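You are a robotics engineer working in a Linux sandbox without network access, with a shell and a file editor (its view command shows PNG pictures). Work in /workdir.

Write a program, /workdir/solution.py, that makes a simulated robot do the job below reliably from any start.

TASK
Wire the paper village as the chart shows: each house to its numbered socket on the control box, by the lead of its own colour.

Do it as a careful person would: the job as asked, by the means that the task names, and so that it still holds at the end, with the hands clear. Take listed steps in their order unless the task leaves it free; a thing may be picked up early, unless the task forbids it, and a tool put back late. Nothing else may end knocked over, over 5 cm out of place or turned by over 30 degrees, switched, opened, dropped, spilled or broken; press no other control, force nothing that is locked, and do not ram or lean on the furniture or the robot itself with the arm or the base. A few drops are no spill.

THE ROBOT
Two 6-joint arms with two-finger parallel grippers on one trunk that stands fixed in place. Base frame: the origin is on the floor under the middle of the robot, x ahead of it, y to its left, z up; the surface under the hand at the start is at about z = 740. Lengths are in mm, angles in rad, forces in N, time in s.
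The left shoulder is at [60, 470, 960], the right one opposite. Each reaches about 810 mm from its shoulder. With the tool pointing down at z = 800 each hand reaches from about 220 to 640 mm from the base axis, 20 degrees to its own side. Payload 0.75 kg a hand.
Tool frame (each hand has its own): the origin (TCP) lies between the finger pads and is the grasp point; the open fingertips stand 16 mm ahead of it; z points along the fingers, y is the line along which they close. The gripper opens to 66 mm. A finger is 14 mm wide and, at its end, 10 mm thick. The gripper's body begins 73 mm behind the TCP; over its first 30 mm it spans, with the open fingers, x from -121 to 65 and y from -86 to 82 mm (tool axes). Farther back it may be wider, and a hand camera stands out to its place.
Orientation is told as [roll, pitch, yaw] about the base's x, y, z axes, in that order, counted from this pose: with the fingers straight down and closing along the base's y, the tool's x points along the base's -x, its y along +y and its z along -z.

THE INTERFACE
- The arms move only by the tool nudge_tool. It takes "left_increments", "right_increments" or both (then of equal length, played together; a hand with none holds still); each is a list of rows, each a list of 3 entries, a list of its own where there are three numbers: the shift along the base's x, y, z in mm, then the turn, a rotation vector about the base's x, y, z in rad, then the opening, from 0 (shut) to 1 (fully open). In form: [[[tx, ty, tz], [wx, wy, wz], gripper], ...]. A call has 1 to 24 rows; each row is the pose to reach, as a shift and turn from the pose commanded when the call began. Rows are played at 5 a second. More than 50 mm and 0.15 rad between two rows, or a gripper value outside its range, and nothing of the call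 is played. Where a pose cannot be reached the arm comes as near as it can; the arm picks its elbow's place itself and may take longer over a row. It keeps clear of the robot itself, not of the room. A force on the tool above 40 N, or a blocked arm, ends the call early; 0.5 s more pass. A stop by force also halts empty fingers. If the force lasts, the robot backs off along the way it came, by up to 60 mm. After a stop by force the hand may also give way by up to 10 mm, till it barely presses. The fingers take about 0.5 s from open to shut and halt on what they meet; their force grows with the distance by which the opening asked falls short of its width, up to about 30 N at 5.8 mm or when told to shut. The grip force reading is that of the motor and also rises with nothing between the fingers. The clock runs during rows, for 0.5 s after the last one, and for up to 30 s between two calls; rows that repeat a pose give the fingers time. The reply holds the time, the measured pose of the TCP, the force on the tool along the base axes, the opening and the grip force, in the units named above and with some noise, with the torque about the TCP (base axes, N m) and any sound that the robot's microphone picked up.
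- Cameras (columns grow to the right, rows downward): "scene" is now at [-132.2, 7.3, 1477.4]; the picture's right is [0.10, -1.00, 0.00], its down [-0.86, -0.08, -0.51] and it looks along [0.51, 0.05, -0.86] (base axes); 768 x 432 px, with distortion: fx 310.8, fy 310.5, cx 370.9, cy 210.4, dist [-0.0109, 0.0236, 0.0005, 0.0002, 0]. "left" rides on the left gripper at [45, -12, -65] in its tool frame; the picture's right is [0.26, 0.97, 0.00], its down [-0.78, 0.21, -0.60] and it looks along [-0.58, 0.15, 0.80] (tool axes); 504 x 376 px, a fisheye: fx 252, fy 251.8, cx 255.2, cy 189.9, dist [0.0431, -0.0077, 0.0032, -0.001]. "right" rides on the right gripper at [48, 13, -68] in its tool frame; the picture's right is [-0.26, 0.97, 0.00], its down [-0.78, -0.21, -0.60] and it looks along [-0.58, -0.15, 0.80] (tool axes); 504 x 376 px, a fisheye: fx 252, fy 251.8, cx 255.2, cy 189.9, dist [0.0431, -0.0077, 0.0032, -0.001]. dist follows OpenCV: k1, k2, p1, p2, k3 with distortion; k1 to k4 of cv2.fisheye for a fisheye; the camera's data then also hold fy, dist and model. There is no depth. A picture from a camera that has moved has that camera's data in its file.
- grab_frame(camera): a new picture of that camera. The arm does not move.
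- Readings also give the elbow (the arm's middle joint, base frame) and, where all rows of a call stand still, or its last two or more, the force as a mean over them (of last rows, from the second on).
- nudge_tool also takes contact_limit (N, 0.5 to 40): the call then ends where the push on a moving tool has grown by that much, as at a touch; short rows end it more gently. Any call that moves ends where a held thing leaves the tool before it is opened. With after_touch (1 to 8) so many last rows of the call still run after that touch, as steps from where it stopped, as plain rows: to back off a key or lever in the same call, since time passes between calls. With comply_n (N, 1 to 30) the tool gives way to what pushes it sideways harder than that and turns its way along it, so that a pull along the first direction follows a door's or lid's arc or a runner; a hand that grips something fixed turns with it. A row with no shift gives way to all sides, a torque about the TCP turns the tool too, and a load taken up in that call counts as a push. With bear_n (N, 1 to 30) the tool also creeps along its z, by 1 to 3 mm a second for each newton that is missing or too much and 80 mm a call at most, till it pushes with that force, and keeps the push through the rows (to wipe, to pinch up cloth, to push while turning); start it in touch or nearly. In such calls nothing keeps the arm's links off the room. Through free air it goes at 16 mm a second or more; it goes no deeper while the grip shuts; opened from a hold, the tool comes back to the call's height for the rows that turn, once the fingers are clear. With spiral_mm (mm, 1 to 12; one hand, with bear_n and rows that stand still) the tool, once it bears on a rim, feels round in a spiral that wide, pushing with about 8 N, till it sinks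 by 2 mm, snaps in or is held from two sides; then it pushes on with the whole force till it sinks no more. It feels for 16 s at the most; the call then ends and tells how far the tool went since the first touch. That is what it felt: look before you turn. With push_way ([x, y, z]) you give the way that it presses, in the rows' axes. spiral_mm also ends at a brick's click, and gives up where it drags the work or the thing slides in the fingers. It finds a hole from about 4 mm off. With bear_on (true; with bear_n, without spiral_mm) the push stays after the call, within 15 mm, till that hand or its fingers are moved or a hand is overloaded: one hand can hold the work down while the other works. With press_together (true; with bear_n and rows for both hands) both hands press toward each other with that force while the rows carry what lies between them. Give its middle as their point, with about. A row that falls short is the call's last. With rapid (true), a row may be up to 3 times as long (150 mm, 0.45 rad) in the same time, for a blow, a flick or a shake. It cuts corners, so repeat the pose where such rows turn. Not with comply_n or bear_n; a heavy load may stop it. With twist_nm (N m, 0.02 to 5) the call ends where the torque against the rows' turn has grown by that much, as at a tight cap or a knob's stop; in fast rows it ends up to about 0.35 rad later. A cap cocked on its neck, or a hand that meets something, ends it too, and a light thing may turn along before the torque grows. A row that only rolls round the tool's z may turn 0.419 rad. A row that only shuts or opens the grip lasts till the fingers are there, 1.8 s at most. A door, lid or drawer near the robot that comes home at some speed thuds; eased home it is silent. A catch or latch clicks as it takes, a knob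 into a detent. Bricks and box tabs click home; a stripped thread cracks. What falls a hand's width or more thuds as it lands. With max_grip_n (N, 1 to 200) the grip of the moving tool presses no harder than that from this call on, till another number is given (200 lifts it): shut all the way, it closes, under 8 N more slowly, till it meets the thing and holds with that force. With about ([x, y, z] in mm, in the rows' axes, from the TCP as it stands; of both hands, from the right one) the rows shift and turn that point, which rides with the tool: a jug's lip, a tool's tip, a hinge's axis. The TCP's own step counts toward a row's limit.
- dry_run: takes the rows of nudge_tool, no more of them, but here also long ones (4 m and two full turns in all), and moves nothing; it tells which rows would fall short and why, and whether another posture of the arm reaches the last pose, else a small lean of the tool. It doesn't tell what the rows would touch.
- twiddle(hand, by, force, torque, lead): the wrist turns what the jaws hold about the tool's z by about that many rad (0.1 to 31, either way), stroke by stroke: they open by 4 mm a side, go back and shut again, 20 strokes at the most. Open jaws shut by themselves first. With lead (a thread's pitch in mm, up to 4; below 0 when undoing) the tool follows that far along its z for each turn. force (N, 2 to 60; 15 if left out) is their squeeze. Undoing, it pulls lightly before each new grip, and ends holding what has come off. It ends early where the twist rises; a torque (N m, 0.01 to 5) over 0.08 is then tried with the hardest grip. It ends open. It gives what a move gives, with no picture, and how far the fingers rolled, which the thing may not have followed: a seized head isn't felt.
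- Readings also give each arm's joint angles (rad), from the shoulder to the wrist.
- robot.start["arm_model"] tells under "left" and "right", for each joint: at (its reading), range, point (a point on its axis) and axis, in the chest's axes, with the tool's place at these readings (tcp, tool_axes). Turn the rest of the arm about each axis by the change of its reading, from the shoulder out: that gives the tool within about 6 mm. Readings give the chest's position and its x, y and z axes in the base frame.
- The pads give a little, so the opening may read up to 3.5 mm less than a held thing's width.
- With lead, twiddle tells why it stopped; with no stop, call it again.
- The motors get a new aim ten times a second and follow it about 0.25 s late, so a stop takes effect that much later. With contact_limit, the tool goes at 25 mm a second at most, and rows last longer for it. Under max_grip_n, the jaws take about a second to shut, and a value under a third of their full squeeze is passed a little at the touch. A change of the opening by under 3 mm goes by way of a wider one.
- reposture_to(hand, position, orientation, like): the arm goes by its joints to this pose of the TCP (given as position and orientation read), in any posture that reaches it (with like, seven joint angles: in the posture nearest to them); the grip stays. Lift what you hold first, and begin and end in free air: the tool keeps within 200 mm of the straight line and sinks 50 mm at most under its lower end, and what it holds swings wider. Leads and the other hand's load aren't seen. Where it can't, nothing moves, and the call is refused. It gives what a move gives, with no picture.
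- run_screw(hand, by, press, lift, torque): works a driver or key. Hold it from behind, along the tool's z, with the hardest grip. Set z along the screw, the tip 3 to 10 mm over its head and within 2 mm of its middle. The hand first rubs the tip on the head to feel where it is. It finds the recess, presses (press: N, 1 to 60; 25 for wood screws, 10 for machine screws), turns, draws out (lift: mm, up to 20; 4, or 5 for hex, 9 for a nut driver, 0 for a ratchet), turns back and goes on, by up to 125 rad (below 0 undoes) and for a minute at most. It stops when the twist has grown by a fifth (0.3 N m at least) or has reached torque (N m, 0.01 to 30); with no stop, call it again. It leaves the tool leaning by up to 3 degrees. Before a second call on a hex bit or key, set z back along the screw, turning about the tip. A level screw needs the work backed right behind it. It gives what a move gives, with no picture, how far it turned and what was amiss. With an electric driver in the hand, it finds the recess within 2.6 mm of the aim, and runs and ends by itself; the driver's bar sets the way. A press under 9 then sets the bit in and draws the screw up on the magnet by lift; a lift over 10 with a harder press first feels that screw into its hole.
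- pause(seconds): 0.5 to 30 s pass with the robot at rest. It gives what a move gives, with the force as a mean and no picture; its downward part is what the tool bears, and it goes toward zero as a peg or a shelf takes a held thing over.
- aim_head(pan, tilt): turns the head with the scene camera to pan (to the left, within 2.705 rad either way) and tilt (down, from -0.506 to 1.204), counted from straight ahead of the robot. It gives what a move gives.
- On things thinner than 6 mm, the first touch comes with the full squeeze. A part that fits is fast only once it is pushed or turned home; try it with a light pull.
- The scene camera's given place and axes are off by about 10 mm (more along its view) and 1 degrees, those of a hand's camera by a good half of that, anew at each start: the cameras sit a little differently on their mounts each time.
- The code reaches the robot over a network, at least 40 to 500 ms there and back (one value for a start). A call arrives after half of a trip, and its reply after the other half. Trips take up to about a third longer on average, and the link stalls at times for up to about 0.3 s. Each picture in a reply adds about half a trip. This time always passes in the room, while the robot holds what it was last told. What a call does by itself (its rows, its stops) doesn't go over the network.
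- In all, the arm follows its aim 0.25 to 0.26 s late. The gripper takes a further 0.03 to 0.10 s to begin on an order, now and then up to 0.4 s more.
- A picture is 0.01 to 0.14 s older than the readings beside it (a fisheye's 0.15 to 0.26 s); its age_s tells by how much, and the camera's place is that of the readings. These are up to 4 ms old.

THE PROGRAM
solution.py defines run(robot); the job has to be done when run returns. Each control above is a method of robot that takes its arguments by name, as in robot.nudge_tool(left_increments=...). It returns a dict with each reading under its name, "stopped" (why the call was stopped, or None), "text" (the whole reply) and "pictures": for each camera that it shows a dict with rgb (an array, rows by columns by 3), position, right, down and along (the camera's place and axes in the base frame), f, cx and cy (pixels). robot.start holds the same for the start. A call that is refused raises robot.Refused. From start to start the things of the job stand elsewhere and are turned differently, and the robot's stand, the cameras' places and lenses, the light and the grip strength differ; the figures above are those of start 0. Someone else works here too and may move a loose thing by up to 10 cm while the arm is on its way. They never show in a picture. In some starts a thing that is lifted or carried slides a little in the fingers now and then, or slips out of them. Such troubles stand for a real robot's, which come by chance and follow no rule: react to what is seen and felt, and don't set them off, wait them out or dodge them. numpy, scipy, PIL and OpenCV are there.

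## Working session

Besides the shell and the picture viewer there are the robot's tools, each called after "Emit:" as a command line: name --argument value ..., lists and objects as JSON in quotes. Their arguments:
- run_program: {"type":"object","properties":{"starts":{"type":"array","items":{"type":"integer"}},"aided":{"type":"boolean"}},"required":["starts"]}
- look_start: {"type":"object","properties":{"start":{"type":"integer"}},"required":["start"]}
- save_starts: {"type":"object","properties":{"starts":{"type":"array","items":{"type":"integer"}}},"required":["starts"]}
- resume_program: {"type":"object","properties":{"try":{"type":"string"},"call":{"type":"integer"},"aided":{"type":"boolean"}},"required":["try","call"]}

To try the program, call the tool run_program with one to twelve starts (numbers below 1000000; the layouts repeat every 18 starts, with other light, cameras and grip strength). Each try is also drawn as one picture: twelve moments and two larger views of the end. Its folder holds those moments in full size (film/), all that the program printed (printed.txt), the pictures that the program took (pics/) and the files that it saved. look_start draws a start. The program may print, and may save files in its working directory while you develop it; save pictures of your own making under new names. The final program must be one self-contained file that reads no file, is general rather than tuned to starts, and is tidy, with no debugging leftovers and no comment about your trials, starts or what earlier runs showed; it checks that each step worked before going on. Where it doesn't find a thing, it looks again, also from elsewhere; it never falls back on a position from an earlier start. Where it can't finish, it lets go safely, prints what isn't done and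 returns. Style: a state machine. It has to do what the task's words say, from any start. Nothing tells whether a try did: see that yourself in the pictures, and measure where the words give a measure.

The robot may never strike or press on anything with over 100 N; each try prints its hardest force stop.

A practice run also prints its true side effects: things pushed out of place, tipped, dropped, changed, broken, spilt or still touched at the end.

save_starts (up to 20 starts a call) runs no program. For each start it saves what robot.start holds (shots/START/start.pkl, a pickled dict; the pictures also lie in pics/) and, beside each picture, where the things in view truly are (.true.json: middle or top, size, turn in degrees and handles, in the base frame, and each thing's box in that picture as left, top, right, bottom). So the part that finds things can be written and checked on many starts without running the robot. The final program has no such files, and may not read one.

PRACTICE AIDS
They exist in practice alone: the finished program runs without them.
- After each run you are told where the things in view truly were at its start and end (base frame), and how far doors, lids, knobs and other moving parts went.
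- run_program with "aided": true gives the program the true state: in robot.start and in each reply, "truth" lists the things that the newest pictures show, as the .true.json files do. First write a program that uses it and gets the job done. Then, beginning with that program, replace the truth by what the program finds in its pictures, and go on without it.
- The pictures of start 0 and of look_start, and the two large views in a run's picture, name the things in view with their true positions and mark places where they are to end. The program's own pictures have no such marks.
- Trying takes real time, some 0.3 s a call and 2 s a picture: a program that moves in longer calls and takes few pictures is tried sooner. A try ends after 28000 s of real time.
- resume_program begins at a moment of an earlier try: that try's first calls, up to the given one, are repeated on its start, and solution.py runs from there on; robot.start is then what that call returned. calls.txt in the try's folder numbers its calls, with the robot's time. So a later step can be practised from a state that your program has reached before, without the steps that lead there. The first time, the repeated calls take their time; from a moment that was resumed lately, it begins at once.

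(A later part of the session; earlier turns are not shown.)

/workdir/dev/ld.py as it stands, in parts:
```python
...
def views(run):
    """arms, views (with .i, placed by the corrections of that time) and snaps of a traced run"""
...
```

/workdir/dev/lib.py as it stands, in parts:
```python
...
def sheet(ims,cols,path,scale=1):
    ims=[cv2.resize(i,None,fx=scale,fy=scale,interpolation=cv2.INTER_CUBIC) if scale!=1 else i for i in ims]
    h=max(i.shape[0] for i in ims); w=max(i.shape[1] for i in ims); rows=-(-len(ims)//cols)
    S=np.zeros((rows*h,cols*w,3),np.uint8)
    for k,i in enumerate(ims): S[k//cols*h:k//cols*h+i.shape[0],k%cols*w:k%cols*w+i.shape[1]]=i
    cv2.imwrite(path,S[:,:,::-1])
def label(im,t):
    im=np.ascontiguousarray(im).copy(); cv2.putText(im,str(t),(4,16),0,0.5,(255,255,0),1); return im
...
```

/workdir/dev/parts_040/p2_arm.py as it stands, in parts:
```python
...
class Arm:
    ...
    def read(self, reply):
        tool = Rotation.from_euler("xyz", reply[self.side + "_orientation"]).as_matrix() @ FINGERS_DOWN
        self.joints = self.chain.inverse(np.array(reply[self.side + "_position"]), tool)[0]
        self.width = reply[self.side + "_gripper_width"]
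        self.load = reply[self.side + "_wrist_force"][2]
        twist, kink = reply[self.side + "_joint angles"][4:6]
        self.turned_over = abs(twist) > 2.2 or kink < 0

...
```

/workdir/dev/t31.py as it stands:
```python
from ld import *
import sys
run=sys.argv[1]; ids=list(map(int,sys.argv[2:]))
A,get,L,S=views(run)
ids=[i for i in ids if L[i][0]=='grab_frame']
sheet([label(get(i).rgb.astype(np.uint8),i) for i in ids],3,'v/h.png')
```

```bash
cd /workdir/dev; awk '$1>=283 && $1<=296' ../runs/041_start44/trace.txt | cut -c1-260; echo; awk '$1>=316 && $1<=328' ../runs/041_start90/trace.txt | cut -c1-260; echo; grep -E "==|!!|heard" ../runs/041_start90/trace.txt | awk '$1>=444' | grep -v "look_over\|== carry\|== insert\|== let_go" | cut -c1-150
```

```text
283 t592    l 10 [370.6  45.7 940.   -0.   -8.    0. ] e [-5.1  0.3 -3.9 -0.2 -0.3  0.1] F [ 3.8 -4.   2.2] w 19.6
283 t592    r 10 [ 371.1 -234.3  940.     0.    -8.    -0. ] e [-2.7  2.2 -1.9  0.4 -0.1 -0. ] F [2.1 0.1 1.8] w 23.5
285 t592 == tug right blue [ 211.6 -246.9  746.5] yaw 151 -> [260.7 -66.9] stance [20.  0.] cost 6.9 cpu 175
285 t592    plugs b(347,-229,0|19 0.58)
286 t597    l 9 [ 340.4  193.1 1030.   -15.   -11.     0. ] e [ 4.8  3.3  3.2  0.1 -0.5 -0.5] F [ 3.9 -3.8  1.3] w 19.6
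287 t602    r 17 [ 303.2 -241.1  894.7   83.3    7.4   -0.1] e [ 0.1 -2.1  3.7 -0.2  0.1  1.1] F [4.6 3.5 0.4] w 23.5
288 t606    r 17 [ 214.2 -248.4  792.1  150.6   20.     0. ] e [-2.8 -1.7  0.9  0.3  1.3  0.8] F [ 0.7 -1.7  1.8] w 23.5
290 t608    r 4 [ 214.4 -249.3  758.1  150.6   20.     0. ] e [ 1.2 -1.7  1.4 -0.1 -0.6  0.1] F [1.6 0.8 2.4] w 23.5
291 t610    r 4 [ 214.4 -249.3  744.6  150.6   20.     0. ] e [ 0.2  0.2  2.5 -0.   0.4 -0.3] F [-2.6 -3.4 12.3] w 24.2
292 t610    r 2 [ 214.9 -249.3  747.3  151.1   20.5   -0.5] e [0. 0. 0. 0. 0. 0.] F [-2.5 -4.9 14.6] w 16.0 stopped in row 1 (right hand): the force on the tool passed its limit at 40 N (the readings are from after the stop); the commanded pose is now the meas
292 t610 !! hindered: stopped in row 1 (right hand): the force on the tool passed its limit at 40 N (the readings are from after the stop); the commanded pose is now the measured one
292 t610 == recover  cpu 176
293 t612    r 2 [ 214.9 -249.3  747.3  151.1   20.5   -0.5] e [ 0.1 -0.4  0.1 -0.4 -0.2  0.2] F [ 0.9  0.9 -0.3] w 24.0
294 t613    r 4 [ 225.5 -255.8  780.2  150.7   20.3   -0.3] e [-1.  -2.5  9.1  0.1  0.2  0.2] F [ 0.  -1.2 -3.4] w 24.0
294 t613 == inspect  cpu 176
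295 t618    l 17 [440.3 195.8 930.   -0.    0.    0. ] e [-2.7 -4.  -6.4 -0.1 -0.3  0.4] F [-1.8  0.4  1.3] w 19.6
295 t618    r 17 [ 332.9 -321.2  895.    75.4   10.3   -0. ] e [-2.9  2.1 -2.3  0.1 -0.9  0.3] F [-4.6 -1.3 -1.4] w 24.0
296 t622    l 16 [440.3 195.8 930.   -0.    0.    0. ] e [-0.5 -1.2  1.3 -0.2  0.1 -0.2] F [ 5.2 -4.2 -0.6] w 19.6
296 t622    r 16 [ 441.4 -384.2  930.     0.     0.    -0. ] e [ 1.5  1.6 -4.3  0.3 -0.6 -1.5] F [-5.7 -0.8 -0.6] w 24.0

316 t633 == approach left yellow hole 1 [292.9 249.9 746.5] yaw 95 L0.61 stance [25.  0.] cost 30.6 cpu 170
316 t633    plugs y(292,249,0|95 0.61)
317 t636    r 4 [ 342.4 -265.5 1030.    15.   -11.    -0. ] e [2.2 3.3 4.1 0.1 0.8 0.2] F [5.1 2.9 1.6] w 19.6
318 t640    l 14 [315.5 212.7 936.2  44.4   8.2   0.2] e [-0.9  1.   0.3 -0.3  1.7  0.7] F [ 0.9 -0.1  1.9] w 24.4
319 t643    l 14 [293.1 246.9 792.5  95.   25.    0. ] e [-3.1  3.5  1.8 -0.1  0.9 -0.6] F [-0.3 -0.3  1.6] w 24.4
320 t643 == grasp left yellow hole 1 [293.2 250.4 746.5] yaw 96 L0.70 stance [25.  0.] cost 0.0 cpu 171
321 t646    l 4 [293.5 247.4 758.5  95.7  25.    0. ] e [-0.3  0.5  1.8  0.  -0.2  0. ] F [-2.8  3.1  2.7] w 24.4
322 t647    l 4 [293.5 247.4 745.   95.7  25.    0. ] e [ 1.5  0.8  5.3  0.1  0.  -0.4] F [-4.1  4.3 16.7] w 23.9
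323 t648    l 2 [294.5 247.9 745.   95.9  25.   -0.4] e [ 0.8  0.1  5.6 -0.   0.3  0. ] F [-3.6  4.4 10.5] w 24.4
324 t650    l 2 [294.5 247.9 745.   95.9  25.   -0.4] e [ 0.5 -0.9  5.7 -0.2  0.3 -0.1] F [-4.3  4.5  9. ] w 12.7
325 t652    l 6 [290.9 231.8 791.3  95.6  24.9   1. ] e [0. 0. 0. 0. 0. 0.] F [-1.9  2.7  0.9] w 12.1 stopped in row 6 (left hand): the force on the tool passed its limit at 40 N (the readings are from after the stop); the commanded pose is now the measured on
325 t652 !! hindered: stopped in row 6 (left hand): the force on the tool passed its limit at 40 N (the readings are from after the stop); the commanded pose is now the measured one
325 t652 == recover  cpu 172
326 t653    l 5 [293.4 206.9 801.3  95.6  24.9   1. ] e [-0.2  2.3  5.8  0.3  0.2  0.2] F [-2.7  4.2  1.4] w 12.1
326 t653 == lay_down  cpu 172
327 t658    l 12 [297.6 198.3 792.5  70.   25.1   0. ] e [-1.4  0.7  1.6 -0.1 -0.1  0.4] F [ 1.4 -0.1  2.9] w 12.1
328 t660    l 6 [304.5 217.1 749.5  70.   25.1   0. ] e [-1.   0.4  1.6 -0.  -0.2  0. ] F [ 0.5 -1.   5.4] w 12.1

444 t866 == push_home right pink hole 9 gap 3.5 cpu 212
449 t878 == take_out  cpu 213
449 t878 !! pink lead: plug won't go home
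450 t880    r 5 [ 425.  -369.2  774.     0.1   20.     0. ] e [ 0.  -0.2  2.5  0.2  0.4  0.2] F [ 4.8  0.9 -2.8] w 11.6 heard: pop
450 t880 == lay_down  cpu 213
454 t890 == inspect  cpu 215
475 t920 == approach right pink hole 9 [ 406.6 -379.2  746.5] yaw -41 L0.62 stance [25.  0.] cost 10.2 cpu 228
478 t930 == grasp right pink hole 9 [ 406.9 -380.   746.5] yaw -41 L0.81 stance [25.  0.] cost 0.2 cpu 229
491 t953    r 10 [ 456.7 -368.9  775.2    0.1   23.3   -5. ] e [ 2.2 -1.  -1.4  0.2  0.1  0.2] F [-0.4  0.4  0.8] w 11.5 heard: snap
506 t973 == approach left pink hole 4 [412.2  62.  746.5] yaw 40 L0.48 stance [25.  0.] cost 23.0 cpu 237
509 t981 == grasp left pink hole 4 [411.4  59.1 746.5] yaw 47 L0.59 stance [25.  0.] cost 0.0 cpu 239
515 t990 == put_back  cpu 239
515 t990 !! pink lead: another lead came up with the plug
516 t992 == leave_lying  cpu 239
530 t1012 == tug right pink [384.1  34.  746.5] yaw 43 -> [342.  34.] stance [5. 0.] cost 11.1 cpu 245
541 t1034 == approach left pink hole 4 [371.   65.1 746.5] yaw 66 L0.65 stance [25.  0.] cost 25.4 cpu 249
544 t1044 == grasp left pink hole 4 [367.5  65.8 746.5] yaw 60 L0.71 stance [25.  0.] cost 0.0 cpu 250
549 t1056 == put_back  cpu 250
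549 t1056 !! pink lead: another lead came up with the plug
550 t1058 == leave_lying  cpu 250
564 t1077 == tug right pink [353.7  28.7 746.5] yaw 60 -> [342.1 -31.3] stance [5. 0.] cost 19.6 cpu 255
572 t1095    r 13 [340.6 -33.9 773.6  60.1   5.    0. ] e [ 1.4 -2.   3.8 -0.4 -0.3 -0.1] F [-0.2  1.   1.7] w 2.5 heard: pop
573 t1096 == inspect  cpu 256
588 t1116 == approach left yellow hole 1 [396.9 175.  746.5] yaw 78 L0.69 stance [30.  0.] cost 19.2 cpu 262
591 t1125 == grasp left yellow hole 1 [396.7 174.  746.5] yaw 76 L0.87 stance [25.  0.] cost 0.0 cpu 263
603 t1148    l 10 [457.1 170.3 777.5   0.1  25.2   0. ] e [ 1.   0.  -0.7  0.3 -0.   0.2] F [-3.7  1.  -0.1] w 11.5 heard: snap
612 t1159 == approach left pink hole 4 [382.7  44.2 746.5] yaw 53 L0.59 stance [25.  0.] cost 24.1 cpu 268
619 t1173 !! pink lead: no plug where it can be picked up
631 t1191 == tug right pink [349.9  11.7 772.5] yaw 25 -> [341.8 -48.3] stance [5. 0.] cost 20.4 cpu 276
641 t1211    r 12 [339.1 -49.6 773.6  24.9   5.    0. ] e [-0.3 -0.5  1.2  0.2 -0.1  0.1] F [0.5 1.4 2.4] w 2.5 heard: pop
642 t1212 == inspect  cpu 278
651 t1222 == push_home right pink hole 9 gap 1.8 cpu 281
666 t1250 == approach left yellow hole 1 [384.9 158.6 746.5] yaw 97 L0.69 stance [20.  0.] cost 23.9 cpu 286
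670 t1261 == grasp left yellow hole 1 [384.6 158.2 746.5] yaw 99 L0.87 stance [20.  0.] cost 0.2 cpu 287
682 t1284    l 10 [456.4 170.4 776.5   0.2  21.5   0. ] e [-0.4 -0.1 -1.   0.4 -0.1  0.2] F [-3.5 -0.3 -0.7] w 11.5 heard: snap
688 t1290 == approach left pink hole 4 [394.8   6.6 746.5] yaw 1 L0.61 stance [25.  0.] cost 5.4 cpu 291
694 t1302 !! pink lead: no plug where it can be picked up
697 t1307 == approach left pink hole 4 [394.2   6.4 746.5] yaw -1 L0.59 stance [25.  0.] cost 5.5 cpu 297
701 t1316 == grasp left pink hole 4 [390.5   7.8 753.5] yaw -4 L0.67 stance [25.  0.] cost 0.0 cpu 299
716 t1340 !! push ended early: stopped in row 7 (left hand): the arm was blocked; the commanded pose is now the measured one
719 t1343 !! pink lead: plug not seen in its seat
719 t1343 == inspect  cpu 301
728 t1353 == push_home left red hole 0 gap 1.8 cpu 304
743 t1381 == approach right pink hole 4 [418.1   7.5 746.5] yaw 40 L0.63 stance [20.  0.] cost 21.8 cpu 308
750 t1402 !! pink lead: no plug where it can be picked up
756 t1412 == approach right pink hole 4 [418.6   6.8 746.5] yaw 42 L0.61 stance [20.  0.] cost 21.8 cpu 315
765 t1437 !! pink lead: no plug where it can be picked up
777 t1454 == tug right pink [378.1   0.5 782.5] yaw 22 -> [301.6 -59.5] stance [5. 0.] cost 26.0 cpu 324
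790 t1477 == approach left pink hole 4 [359.5 -32.6 763.5] yaw -50 L0.58 stance [25.  0.] cost 25.5 cpu 328
799 t1502 !! pink lead: no plug where it can be picked up
802 t1508 == approach left pink hole 4 [359.2 -33.  763.5] yaw -54 L0.59 stance [25.  0.] cost 25.6 cpu 332
811 t1532 !! pink lead: no plug where it can be picked up
823 t1550 == tug right pink [354.4 -97.9 746.5] yaw 96 -> [ 301.8 -217.9] stance [5. 0.] cost 1.8 cpu 341
843 t1586 == tug right pink [ 312.6 -138.9  746.5] yaw 67 -> [ 301.8 -198.9] stance [5. 0.] cost 1.0 cpu 348
854 t1609 == approach right pink hole 4 [349.9 -91.6 746.5] yaw 10 L0.58 stance [25.  0.] cost 14.3 cpu 351
857 t1616 == grasp right pink hole 4 [350.2 -89.1 746.5] yaw 12 L0.79 stance [25.  0.] cost 0.0 cpu 352
869 t1636    r 10 [460.    9.5 774.7   0.1  26.3   0. ] e [-0.1  0.1 -0.4  0.   0.1 -0.1] F [-5.1 -4.   4. ] w 11.6 heard: snap
875 t1643 == approach left green hole 3 [230.7 253.4 746.5] yaw 89 L0.66 stance [15. 15.] cost 42.2 cpu 356
879 t1654 == grasp left green hole 3 [230.7 252.2 746.5] yaw 90 L0.81 stance [15. 15.] cost 4.5 cpu 357
892 t1677    l 10 [456.7  46.1 779.9   0.1  16.1   0. ] e [ 0.5  0.4 -0.9  0.2 -0.1  0.1] F [-4.3  1.3  1.3] w 11.2 heard: snap
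898 t1684 == approach right green hole 8 [ 225.8 -280.2  746.5] yaw -89 L0.62 stance [ 20. -20.] cost 23.1 cpu 360
902 t1694 == grasp right green hole 8 [ 226.7 -279.7  746.5] yaw -87 L0.80 stance [ 20. -20.] cost 6.5 cpu 361
916 t1718    r 10 [ 458.8 -259.9  780.5    0.1   21.7    0. ] e [ 1.1 -0.1 -0.8 -0.3 -0.1  0.2] F [-5.3 -2.1  0.5] w 11.6 heard: snap
919 t1721 == inspect  cpu 363
928 t1731 == push_home left yellow hole 1 gap 1.8 cpu 366
937 t1750 == inspect  cpu 367
946 t1759 == finish  cpu 370
947 t1764 !! done: every house is wired to its socket
947 t1764 !! rounds 42 t 1764.3 cpu 370
```

```bash
cd /workdir/dev; python t31.py 041_start90 320 332 333 334 335 509 515 544 549; sed -n '/^328 /,/^345 /p' ../runs/041_start90/trace.txt | cut -c1-170
```

```text
328 t660    l 6 [304.5 217.1 749.5  70.   25.1   0. ] e [-1.   0.4  1.6 -0.  -0.2  0. ] F [ 0.5 -1.   5.4] w 12.1
329 t662    l 2 [304.5 217.1 749.5  70.   25.1   0. ] e [-1.7  2.6  2.6  0.2  0.3  0.4] F [-1.1  1.5  0.3] w 23.8
330 t663    l 4 [304.5 217.1 792.5  70.   25.1   0. ] e [ 1.7 -3.5  1.3  0.1 -0.6 -0.5] F [ 1.  -0.4 -3.7] w 23.8
330 t663 == look_over_table  cpu 173
331 t669    l 24 [ 341.   174.5 1030.   -15.   -11.     0. ] e [ 2.8 -4.7 -3.4  0.4 -2.  -0.4] F [-5.2  4.3 -2.7] w 23.8
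333 t669 == approach left yellow hole 1 [310.1 234.3 746.5] yaw 64 L0.64 stance [25.  0.] cost 11.7 cpu 175
333 t669    plugs y(310,234,0|63 0.64)
334 t676    l 23 [308.8 231.6 792.5  63.9  25.    0. ] e [-3.9  3.   0.7 -0.4  2.1  0.6] F [ 0.8 -0.2  2.2] w 23.8
335 t676 == grasp left yellow hole 1 [310.  235.5 746.5] yaw 64 L0.89 stance [25.  0.] cost 0.0 cpu 176
336 t678    l 4 [308.7 232.9 758.5  63.9  25.    0. ] e [ 1.   1.1  1.6 -0.2 -0.2 -0.1] F [-1.   0.   2.3] w 23.8
337 t680    l 4 [308.7 232.9 745.   63.9  25.    0. ] e [ 1.1  1.   5.   0.4  0.5 -0.4] F [-4.   5.2 12.4] w 23.4
338 t681    l 2 [308.7 232.9 745.   63.9  25.    0. ] e [ 4.  -1.9  6.1 -0.1  0.4 -0.8] F [-1.9  4.3 14.3] w 11.6
339 t683    l 6 [301.6 218.5 792.5  63.9  25.    0. ] e [-2.2  1.2  1.6  0.2 -0.2  1.1] F [ 0.1  0.5 -4. ] w 11.4
340 t683    hold [ 0.5 -0.1 -2.9  4.9] lean 30 L0.64 holes [] 
340 t683 == carry  cpu 176
341 t688    l 19 [424.5 169.9 796.9   0.2  29.9   0. ] e [-2.3 -0.5 -5.  -0.1 -1.5 -0.6] F [ 0.1 -0.4  2.8] w 11.3
341 t688 == insert  cpu 176
342 t689    l 3 [432.5 169.9 773.9   0.2  29.9   0. ] e [-0.9 -0.9  0.1 -0.3 -0.1  0.2] F [-3.1  2.5  3.2] w 11.3
343 t689    hold [ 0.  -0.3 -2.6  0. ] lean 30 L0.55 holes [1, 3] 
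344 t692    l 3 [439.3 170.7 777.6   0.2  29.9   0. ] e [-0.6 -0.2 -1.6  0.1 -0.2 -0.1] F [-2.   0.5 -2.7] w 11.3
345 t693    l 2 [445.3 170.8 777.6   0.2  29.9   0. ] e [-0.8  1.6 -0.5  0.4  0.1  0.1] F [-2.3  2.9  2.3] w 11.4
```

View /workdir/dev/v/h.png

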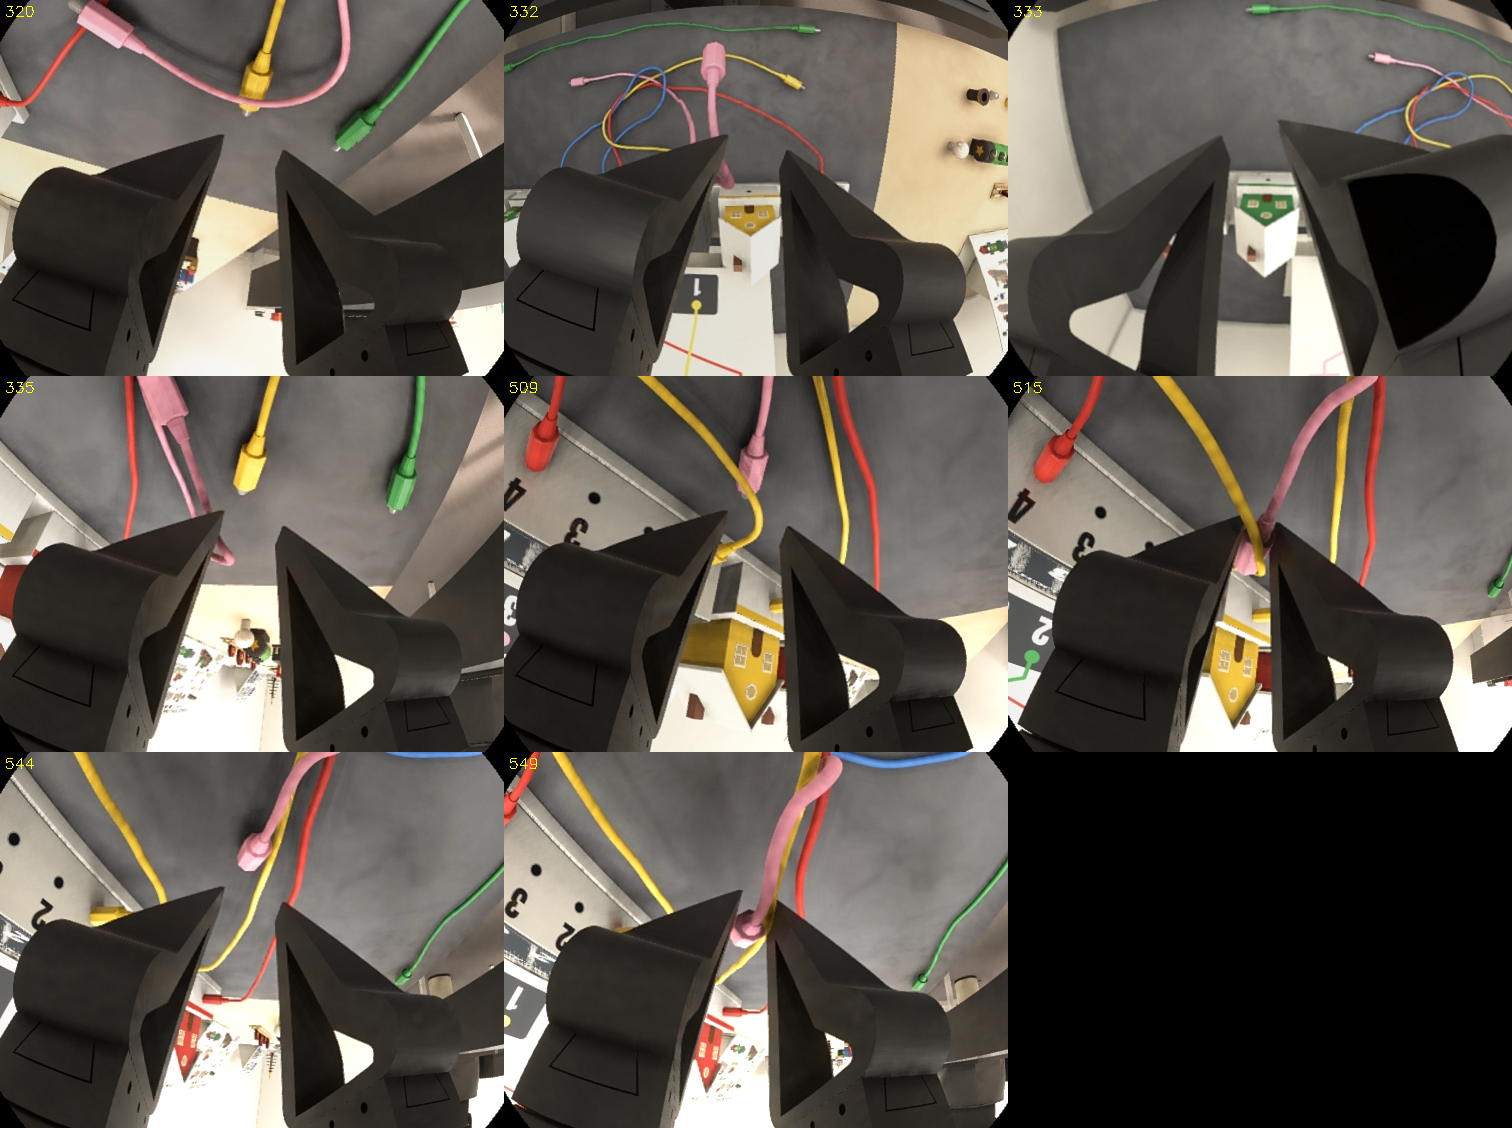

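```bash
cd /workdir/dev; grep -E "==|!!|heard" ../runs/041_start90/trace.txt | awk '$1>=225 && $1<=316' | cut -c1-150;  sed -n '/^248 /,/^266 /p' ../runs/041_start90/trace.txt | cut -c1-150 | head -30; python - <<'E'
from ld import *
A,get,L,S=views('041_start90')
ids=[i for i in range(245,316) if L[i][0]=='grab_frame' and L[i][1]['camera']=='left']
print(ids)
sheet([label(get(i).rgb.astype(np.uint8),i) for i in ids[:12]],3,'v/h.png')
E
```

```text
225 t432 == approach left red hole 0 [412.9  88.9 746.5] yaw 85 L0.65 stance [20.  0.] cost 26.4 cpu 117
229 t442 == grasp left red hole 0 [415.   88.5 746.5] yaw 85 L0.87 stance [20.  0.] cost 0.2 cpu 119
235 t451 == carry  cpu 119
236 t457 == insert  cpu 120
242 t467    l 10 [453.3 281.9 775.5   0.5  20.4   0. ] e [ 0.3 -1.3  0.  -0.  -0.1 -0. ] F [-3.8 -0.6  4.8] w 11.9 heard: snap
242 t467 == let_go  cpu 121
245 t471 == look_over_table  cpu 121
248 t474 == approach left pink hole 4 [418.4 332.2 746.5] yaw 82 L0.57 stance [ 25. -20.] cost 44.6 cpu 125
251 t486 == grasp left pink hole 4 [419.3 331.6 746.5] yaw 84 L0.78 stance [ 25. -20.] cost 6.2 cpu 126
255 t493 !! pink lead: plug not gripped
255 t493 == leave_lying  cpu 126
257 t496 == look_over_table  cpu 126
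261 t503 == approach left pink hole 4 [430.3 330.7 746.5] yaw 74 L0.57 stance [ 30. -20.] cost 44.7 cpu 130
264 t515 !! pink lead: no plug where it can be picked up
264 t515 == look_over_table  cpu 131
277 t544 == tug left pink [398.  219.7 746.5] yaw 63 -> [260.4 219.7] stance [20.  0.] cost 15.8 cpu 149
285 t567 == look_over_table  cpu 151
294 t588 == approach right yellow hole 2 [ 378.9 -263.5  746.5] yaw -79 L0.72 stance [25.  0.] cost 38.9 cpu 165
298 t602 == grasp right yellow hole 2 [ 378.7 -264.3  746.5] yaw -80 L0.89 stance [25.  0.] cost 1.6 cpu 167
303 t610 == carry  cpu 168
304 t616 == insert  cpu 168
310 t625    r 10 [456.6  81.8 775.2   0.2  25.9  15. ] e [ 0.3 -0.3 -1.4 -0.5 -0.2 -0.5] F [-7.1 -8.2  4. ] w 11.3 heard: snap
310 t625 == let_go  cpu 169
313 t628 == look_over_table  cpu 169
316 t633 == approach left yellow hole 1 [292.9 249.9 746.5] yaw 95 L0.61 stance [25.  0.] cost 30.6 cpu 170
248 t474 == approach left pink hole 4 [418.4 332.2 746.5] yaw 82 L0.57 stance [ 25. -20.] cost 44.6 cpu 125
248 t474    plugs y(289,247,0|92 0.66) y(378,-271,0|-78 0.65) g(226,254,0|90 0.66) g(227,-275,0|-90 0.60) p(314,-176,0|-95 0.58) p(418,332,0|82 0.57)
249 t483    l 15 [364.4 262.2 934.   39.4   9.2 -11.3] e [-0.9  0.   4.4  0.   1.   0.3] F [ 6.  -3.7  0.1] w 23.1
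250 t486    l 14 [399.9 331.8 796.5  82.1  25.  -20. ] e [-3.5 -0.7  0.2 -0.6  1.1  0.1] F [-3.8  2.6  1.5] w 23.1
251 t486 == grasp left pink hole 4 [419.3 331.6 746.5] yaw 84 L0.78 stance [ 25. -20.] cost 6.2 cpu 126
252 t489    l 4 [413.2 329.3 762.5  83.6  25.  -20. ] e [-1.3 -0.3 -1.2 -0.2  0.1 -0.2] F [-3.6  2.2  2.9] w 23.1
253 t490    l 4 [418.1 328.7 749.   83.6  25.  -20. ] e [-2.8  0.9  6.7 -0.1  0.6  0.1] F [-15.5   3.5  23.3] w 24.5
254 t491    l 2 [416.3 329.3 749.   83.5  25.6 -19.9] e [ 8.2 -2.9  9.2  0.1 -0.9 -1.3] F [-2.6  1.8  2.1] w 23.8
255 t493    l 2 [416.3 329.3 749.   83.5  25.6 -19.9] e [11.7 -4.5 12.  -0.2 -1.  -2. ] F [-2.7  1.1  4.5] w 0.3
255 t493 !! pink lead: plug not gripped
255 t493 == leave_lying  cpu 126
256 t494    l 2 [416.3 329.3 749.   83.5  25.6 -19.9] e [12.3 -4.5 12.3 -0.3 -1.  -2.2] F [ 0.9 -1.1  0.8] w 23.9
257 t496    l 5 [400.9 330.7 796.5  83.6  25.  -20. ] e [-7.7  5.7  1.6  0.9  0.1  2. ] F [ 5.1 -2.4 -3.3] w 23.9
257 t496 == look_over_table  cpu 126
258 t500    l 15 [356.6 252.9 948.4  32.8   6.3  -8.6] e [-0.5 -1.5 -2.8  0.2 -0.9  0.6] F [-3.5  1.5 -0.9] w 23.9
259 t503    l 14 [ 339.1  175.9 1030.   -15.   -11.     0. ] e [ 1.5 -2.  -2.1  0.5 -0.8 -0.5] F [-4.7  4.8 -2.3] w 23.9
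261 t503 == approach left pink hole 4 [430.3 330.7 746.5] yaw 74 L0.57 stance [ 30. -20.] cost 44.7 cpu 130
261 t503    plugs y(289,247,0|92 0.66) y(379,-271,0|-77 0.62) g(226,254,0|90 0.65) g(227,-275,0|-88 0.59) p(315,-176,0|-95 0.55) p(430,330,0|73 0.57)
262 t511    l 14 [366.6 260.  937.   33.4  10.8 -11. ] e [-0.9  1.1  4.2 -0.4  0.6  0.2] F [ 4.8 -2.2 -0.5] w 23.9
263 t515    l 14 [411.9 332.9 796.8  74.   30.  -20. ] e [-3.8  1.3 -0.5 -0.6  1.3  0.3] F [-2.6  2.1  2.2] w 23.9
264 t515 !! pink lead: no plug where it can be picked up
264 t515 == look_over_table  cpu 131
265 t519    l 14 [362.5 255.  945.   29.2  10.1  -9.9] e [ 1.  -0.1 -1.8  0.9 -0.9  0.4] F [-4.6  2.  -1. ] w 23.9
266 t523    l 14 [ 339.1  175.9 1030.   -15.   -11.     0. ] e [ 3.9 -1.1 -0.8  0.1 -0.9 -0.7] F [-5.   5.  -2.2] w 23.9
[245, 247, 251, 260, 264, 267, 270, 273, 276, 280, 287, 290, 293, 315]
```

View /workdir/dev/v/h.png

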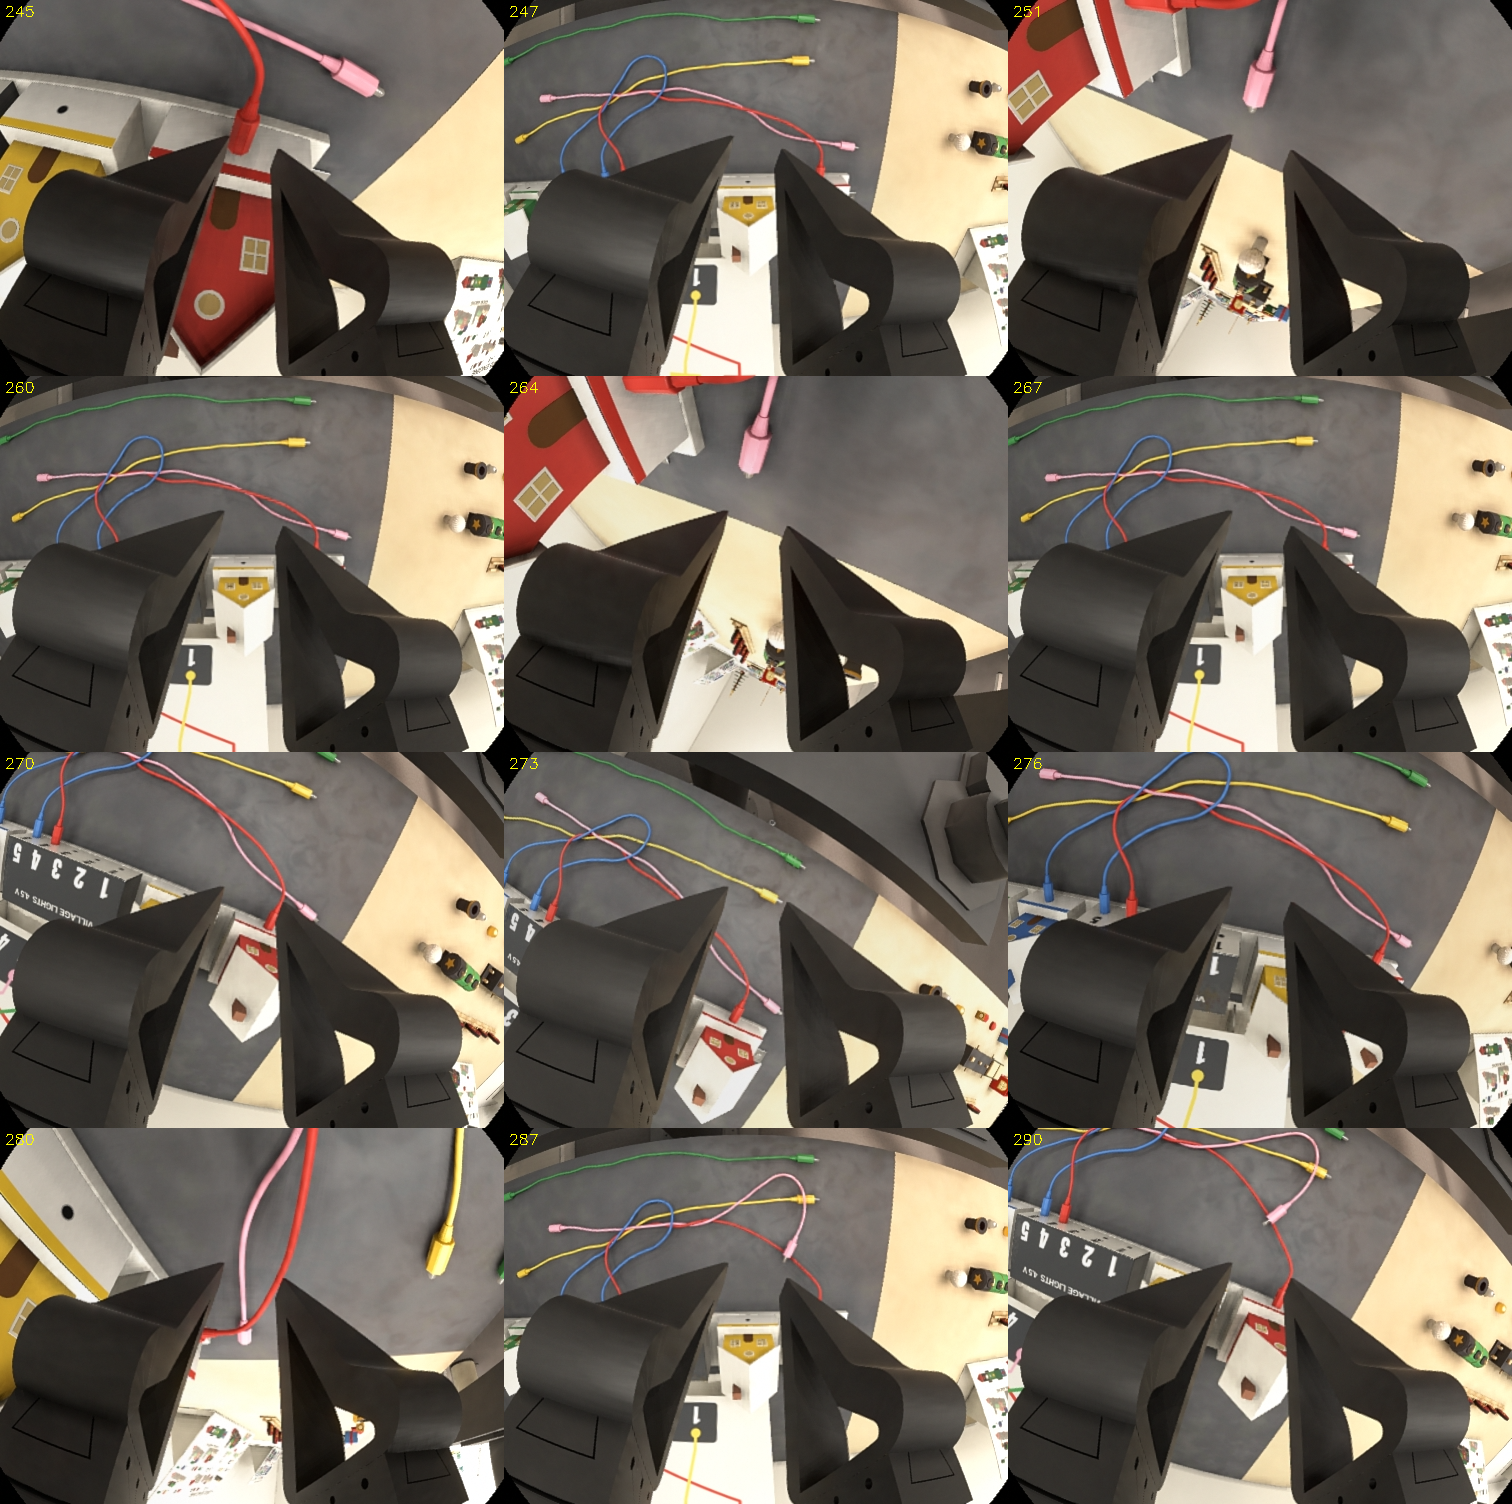

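```bash
cd /workdir/dev; cat > t74.py <<'E'
import re,glob,numpy as np,sys
np.set_printoptions(suppress=True,precision=1,linewidth=200)
pat=re.compile(r'^(\d+) t\d+\s+([lr]) (\d+) \[(.*?)\] e \[(.*?)\] F \[(.*?)\] w ([\d.]+)(.*)')
rows=[]
for f in sorted(sum([glob.glob('../runs/%s_start*/trace.txt'%r) for r in sys.argv[1:]],[])):
    L=open(f).read().split('\n')
    for i,l in enumerate(L):
        if '== grasp' in l or '== tug' in l:
            M=[]
            for m in L[i+1:]:
                if '==' in m: break
                g=pat.match(m)
                if g: M.append((int(g[1]),int(g[3]),np.array(g[4].split(),float),np.array(g[5].split(),float),np.array(g[6].split(),float),float(g[7]),g[8]))
            k=[j for j,m in enumerate(M) if m[5]<17.5 and m[1]==2 and m[2][2]<800]
            if not k: continue
            k=k[0]; relief=M[k-1][1]==2 and M[k-2][4][2]>13 and abs(M[k-1][2][2]-M[k-2][2][2])<1.5
            t=M[k-2] if relief else M[k-1]
            rows.append(('grasp' in l,relief,t[4][2],M[k][5],'limit' in M[k][6]))
            if relief or 'limit' in M[k][6]: print(f[8:-10],t[0],'grasp' if 'grasp' in l else 'tug',t[2][3:],'F',t[4],'e',t[3][:3],'-> F',M[k][4],'e',(M[k][3]+M[k][2]-t[2])[:3],'w',M[k][5],'STOP'*('limit' in M[k][6]))
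R=np.array(rows,float); print(len(R),np.percentile(R[:,2],[5,25,50,75,95]))
for g in (1,0):
    for r in (0,1):
        s=R[(R[:,0]==g)&(R[:,1]==r)]; print(g,r,len(s),'miss',((s[:,3]<8) if g else (s[:,3]<=.5)).sum(),'stop',s[:,4].sum())
E
python t74.py 040 041; python t74.py 033 025 | tail -12
```

```text
040_start102 295 grasp [-92.9  20.    0. ] F [-6.8 -1.3 15.2] e [-0.7 -0.6  2.7] -> F [-5.9 -1.6  9.5] e [ 0.2 -0.1  2.7] w 11.9 
040_start102 394 grasp [-90.7  20.  -20. ] F [ 1.4  1.4 25.6] e [ 1.2 -0.2  4.6] -> F [1.3 1.6 9. ] e [ 0.6 -0.5  4. ] w 11.3 
040_start106 261 grasp [-87.9  25.  -15. ] F [ 1.6  2.3 14.9] e [ 1.2 -0.3  3.9] -> F [ 2.5  1.9 10. ] e [ 1.6 -0.1  3.4] w 11.9 
040_start109 99 grasp [-86.4  25.   15. ] F [-14.4   0.2  22.6] e [-1.4 -0.4  3.7] -> F [-2.7 -0.5  2.4] e [8.2 2.  6.6] w 10.9 
040_start109 277 grasp [-77.1  20.  -20. ] F [ 2.  -0.1 13.3] e [ 1.  -0.2  4.4] -> F [ 0.6 -0.6  8.1] e [ 0.7 -0.4  3.7] w 11.3 
040_start112 122 grasp [100.8  25.    0. ] F [-4.4  6.7 22.7] e [ 6.2  1.2 14. ] -> F [-3.   5.  10.6] e [ 7.5 -1.3 14. ] w 0.0 
040_start112 135 grasp [101.5  25.    0. ] F [ 1.   3.6 20.2] e [ 9.6  0.1 12.9] -> F [-2.3  3.6 11.9] e [ 7.1 -5.9 13.8] w 0.0 
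040_start112 295 grasp [92.2 25.   0. ] F [-3.3  3.  13.1] e [0.6 0.2 4.9] -> F [-5.6  4.6  8.6] e [ 1.1 -0.2  4.8] w 11.5 
040_start112 425 grasp [-80.  20. -20.] F [ 0.9 -1.1 14. ] e [ 1.8 -0.2  4.5] -> F [ 0.7 -0.9  8.5] e [ 1.9 -0.3  3.6] w 11.2 
040_start116 52 grasp [-85.7  15.   20. ] F [-15.5  -1.6  21.9] e [-2.6 -1.3  4.3] -> F [-3.9 -1.1  4.9] e [8.6 2.6 9.6] w 0.2 
040_start116 86 grasp [ 93.6  15.  -20. ] F [-14.8   5.   21.8] e [-2.4  0.7  4.5] -> F [-3.   1.6  2.6] e [ 7.8 -3.   8. ] w 0.0 
040_start116 278 grasp [26.8 25.   0. ] F [-7.1 -7.8 13.4] e [1.2 0.8 4.7] -> F [-2.9 -2.6  5.7] e [3.9 4.8 5.6] w 11.7 
040_start116 299 grasp [60.3 20.   5. ] F [-8.5 -7.5 17.1] e [0.  0.6 3.9] -> F [-3.9 -3.1  6.5] e [4.8 3.8 5.2] w 11.6 
040_start116 364 grasp [83.6 15.  15. ] F [ 2.3  2.2 14.9] e [1.8 0.8 5. ] -> F [-0.3  2.1  6.8] e [1.7 0.7 4. ] w 11.4 
040_start120 36 tug [-56.8   5.    0. ] F [-9.7 -6.5 13.1] e [-0.1 -0.5  4.7] -> F [-6.6 -5.6  8.2] e [0.8 0.6 4.9] w 2.2 
040_start120 110 grasp [-70.4  25.   10. ] F [-8.2 -4.1 13.3] e [-0.3 -0.9  4.2] -> F [-5.4 -2.6  6. ] e [1.9 0.3 3.9] w 11.2 
040_start120 270 tug [34.9  5.   0. ] F [ -7.1 -10.7  14.1] e [-2.6 -2.5  3. ] -> F [-2.6 -3.7  2.7] e [2.1 3.1 3.4] w 2.1 
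040_start120 368 grasp [-90.7  20.  -20. ] F [ 2.7  3.4 29.4] e [2.9 0.2 5. ] -> F [2.1 1.2 7.3] e [2.  0.  4.1] w 11.6 
040_start120 383 grasp [-68.2  25.    0. ] F [-6.4  1.  19.5] e [-0.2 -1.   2.7] -> F [-7.2 -0.1 12.9] e [-1.  -1.8  3. ] w 11.9 
040_start122 49 grasp [ 5. 20.  5.] F [-10.5   1.5  16.1] e [-0.6 -1.6  3.3] -> F [-4.6  1.2  3.4] e [ 2.8 -1.7  4.2] w 11.9 
040_start122 96 grasp [-88.6  25.   20. ] F [-12.   -3.2  15.6] e [-2.3 -0.5  4.2] -> F [-5.4 -3.2  4.4] e [2.6 0.3 4.1] w 11.7 
040_start122 369 grasp [-82.8  20.  -20. ] F [ 1.6 -0.8 13.9] e [ 1.8 -0.7  5. ] -> F [2.3 0.3 6.1] e [ 1.3 -0.3  3.3] w 11.7 
040_start123 109 grasp [-93.6  25.    0. ] F [-8.1 -0.5 15.2] e [ 0.2 -0.1  3.6] -> F [-7.5  0.1 10.5] e [ 0.4 -0.4  3.6] w 11.7 
040_start123 259 grasp [-97.9  25.    0. ] F [-6.  -3.  14.5] e [0.3 0.1 3.4] -> F [-5.3 -2.6  9.5] e [-0.3  0.4  3.3] w 11.9 
040_start125 94 grasp [ 90.7  15.  -20. ] F [-14.8   4.4  24.3] e [-2.7 -0.1  5.3] -> F [-1.4  0.2  3.2] e [11.3 -6.7 10.3] w 0.0 
040_start125 354 grasp [ 20.4  25.  -15. ] F [-12.2  -4.6  16.7] e [-1.4  0.5  3.6] -> F [-2.7 -1.9  2.5] e [3.9 1.1 4.5] w 11.7 
040_start125 426 grasp [-94.3  15.  -15. ] F [ 2.1 -1.7 16.2] e [ 1.3 -0.3  4.2] -> F [2.4 0.  7.8] e [1.7 0.2 3.7] w 11.4 
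040_start128 248 grasp [-92.9  20.  -15. ] F [ 1.2  0.6 19.5] e [ 0.8 -0.7  4. ] -> F [1.5 0.9 9.2] e [ 1.  -0.6  3.7] w 11.7 
040_start138 67 grasp [-55.3  30.    0. ] F [-8.2 -5.  14.4] e [ 0.7 -0.1  4.9] -> F [-6.4 -4.2  9. ] e [2.1 0.2 5.6] w 11.2 
040_start138 174 grasp [-80.7  25.    0. ] F [-7.9  2.4 18.4] e [-0.1 -0.   2.8] -> F [-8.2  1.1  9.8] e [ 0.9 -0.9  3.5] w 11.5 
040_start138 229 grasp [-109.6   20.     0. ] F [-8.7  1.8 21.8] e [-1.4 -1.2  2.9] -> F [-9.2  1.4 14.6] e [-1.9 -1.   3. ] w 11.4 
040_start138 273 grasp [-88.6  20.  -20. ] F [ 1.8  1.5 27.5] e [ 2.9 -0.3  5. ] -> F [2.  1.3 8.5] e [ 1.5 -0.8  4.3] w 11.5 
040_start138 288 grasp [-71.1  25.    0. ] F [-7.4  1.6 20.3] e [-1.1 -0.6  3.2] -> F [-7.9  1.  13.4] e [ 0.1 -0.8  3.1] w 11.6 
040_start156 73 grasp [-92.2  25.    0. ] F [-7.4 -4.  15. ] e [-0.1 -0.6  3.7] -> F [-4.6 -3.5  6.6] e [2.4 0.1 4.8] w 11.6 
040_start156 522 grasp [-90.7  20.  -20. ] F [ 2.   0.5 23.6] e [2.2 0.  4.5] -> F [ 4.1  2.4 10.7] e [ 1.9 -0.1  4. ] w 11.5 
041_start112 484 grasp [-85.7  20.  -20. ] F [ 1.7 -1.1 16.5] e [ 1.6 -1.   4.3] -> F [ 1.8 -0.3  9.2] e [ 1.3 -0.8  3.4] w 11.4 
041_start125 523 grasp [-95.  15. -15.] F [ 1.7 -0.2 14.6] e [ 0.9 -2.   4.2] -> F [ 0.8 -1.5  6. ] e [ 0.7 -1.9  3.8] w 11.5 
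041_start156 380 grasp [-91.4  20.    0. ] F [-5.9 -0.4 18.2] e [-0.6 -1.   2.3] -> F [-8.   1.  12.9] e [-0.9 -1.   2.4] w 11.7 
041_start156 471 grasp [-14.3  20.   -5. ] F [-11.   -1.5  13.9] e [-0.6 -0.2  2.3] -> F [-4.7 -0.6  4. ] e [2.2 0.6 3.2] w 11.4 
041_start156 539 grasp [-90.  20. -20.] F [ 1.4  2.  24.1] e [ 1.5 -0.3  4.6] -> F [2.6 1.4 9.2] e [ 1.2 -0.6  3.9] w 11.2 
041_start44 50 grasp [-86.4  15.   20. ] F [-13.6  -1.2  20.5] e [-1.8  0.3  5. ] -> F [-3.1 -0.7  2.9] e [9.1 3.6 9. ] w 0.2 
041_start44 84 grasp [ 90.  25. -15.] F [-9.3  3.5 13.3] e [-2.   0.4  3.5] -> F [-5.2  2.3  5.7] e [ 1.2 -1.5  2.6] w 11.4 
041_start44 250 grasp [ 21.1  25.  -10. ] F [-16.4  -9.9  24.4] e [0.2 0.1 3.1] -> F [-2.5 -1.5  1.5] e [8.4 7.5 6.9] w 11.1 
041_start44 266 grasp [14.6 25.  -5. ] F [-6.8 -2.6 14.7] e [-0.   1.2  2.7] -> F [-3.9 -0.8  6.5] e [-0.1  2.5  2.3] w 11.6 
041_start44 291 tug [150.6  20.    0. ] F [-2.6 -3.4 12.3] e [0.2 0.2 2.5] -> F [-2.5 -4.9 14.6] e [0.5 0.  2.7] w 16.0 STOP
041_start44 560 grasp [90.7 25.  15. ] F [ 2.  -1.6 13.6] e [1.9 0.6 4.4] -> F [0.5 1.3 6.9] e [2.  0.3 3.5] w 11.3 
041_start44 583 grasp [-86.4  20.  -15. ] F [-2.1 -1.  22.5] e [ 2.  -0.   3.3] -> F [ 0.3 -0.5  6.2] e [1.9 0.  3.2] w 11.6 
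041_start90 253 grasp [ 83.6  25.  -20. ] F [-15.5   3.5  23.3] e [-2.8  0.9  6.7] -> F [-2.7  1.1  4.5] e [ 9.9 -3.9 12. ] w 0.3 
041_start90 322 grasp [95.7 25.   0. ] F [-4.1  4.3 16.7] e [1.5 0.8 5.3] -> F [-4.3  4.5  9. ] e [ 1.5 -0.4  5.7] w 12.7 
041_start90 881 grasp [90. 15. 15.] F [-3.4  7.5 16.9] e [-0.2  1.6  4.5] -> F [-1.2  4.7  8.2] e [0.5 0.  4. ] w 11.1 
041_start90 904 grasp [-87.1  20.  -20. ] F [ 2.6 -1.5 14.9] e [2.  0.6 4.8] -> F [ 0.8 -1.4  9.2] e [1.9 0.4 3.7] w 11.6 
041_start98 75 grasp [39.3 25.   0. ] F [-9.4  5.8 16.2] e [-0.6 -0.   3.5] -> F [-3.5  2.1  4.3] e [ 3.  -3.   3.7] w 11.4 
041_start98 97 grasp [-50.7  25.    0. ] F [-6.4 -5.6 14.4] e [-0.2 -1.1  4.8] -> F [-6.  -5.8  8.8] e [1.5 0.4 5.7] w 11.8 
041_start98 280 grasp [100.  10.   0.] F [-8.1  4.8 16.1] e [ 0.7 -0.   5.6] -> F [-5.6  2.6  5.4] e [ 2.7 -2.8  5.4] w 11.2 
298 [ 5.7  7.3  9.2 11.6 20.3]
1 0 193 miss 0 stop 0.0
1 1 51 miss 7 stop 0.0
0 0 52 miss 2 stop 1.0
0 1 2 miss 0 stop 0.0
033_start1076 350 grasp [-83.6  20.  -20. ] F [ 1.7 -0.6 18.6] e [ 1.6 -1.   6.5] -> F [ 2.2 -0.6 10.7] e [ 1.6 -0.4  5.6] w 11.0 
033_start1076 381 grasp [-60.3  25.    0. ] F [-5.9 -3.7 15.4] e [ 0.4 -0.7  4.6] -> F [-4.8 -4.2  8.4] e [3.8 1.9 5.6] w 11.6 
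033_start83 369 grasp [103.9  10.  -15. ] F [-12.    4.1  18. ] e [-2.7  0.5  4.3] -> F [-5.6  2.8  5.9] e [ 3.4 -2.3  4.8] w 11.5 
033_start83 395 grasp [-21.8  30.  -10. ] F [-16.8   5.   23.4] e [0.  0.9 2.8] -> F [-1.3  0.6  1.8] e [10.7 -4.1  8.8] w 10.8 
033_start86 160 grasp [-89.3  25.   20. ] F [-13.5  -4.3  20.8] e [-2.  -0.7  4.7] -> F [-3.8 -2.9  2.4] e [6.6 2.9 6.3] w 11.2 
033_start86 238 grasp [ 76.1  35.  -20. ] F [-11.9   6.1  16. ] e [-3.   0.5  5.9] -> F [-5.6  4.7  4.9] e [ 1.5 -1.7  5.2] w 11.9 
033_start89 98 grasp [ 92.2  10.  -20. ] F [-17.    4.6  26.7] e [-2.7  0.3  6.2] -> F [-2.5  1.1  2.2] e [ 9.7 -6.1 11.1] w 0.1 
328 [ 5.7  7.5  9.1 12.4 18.7]
1 0 233 miss 2 stop 1.0
1 1 38 miss 2 stop 0.0
0 0 56 miss 6 stop 0.0
0 1 1 miss 0 stop 0.0
```

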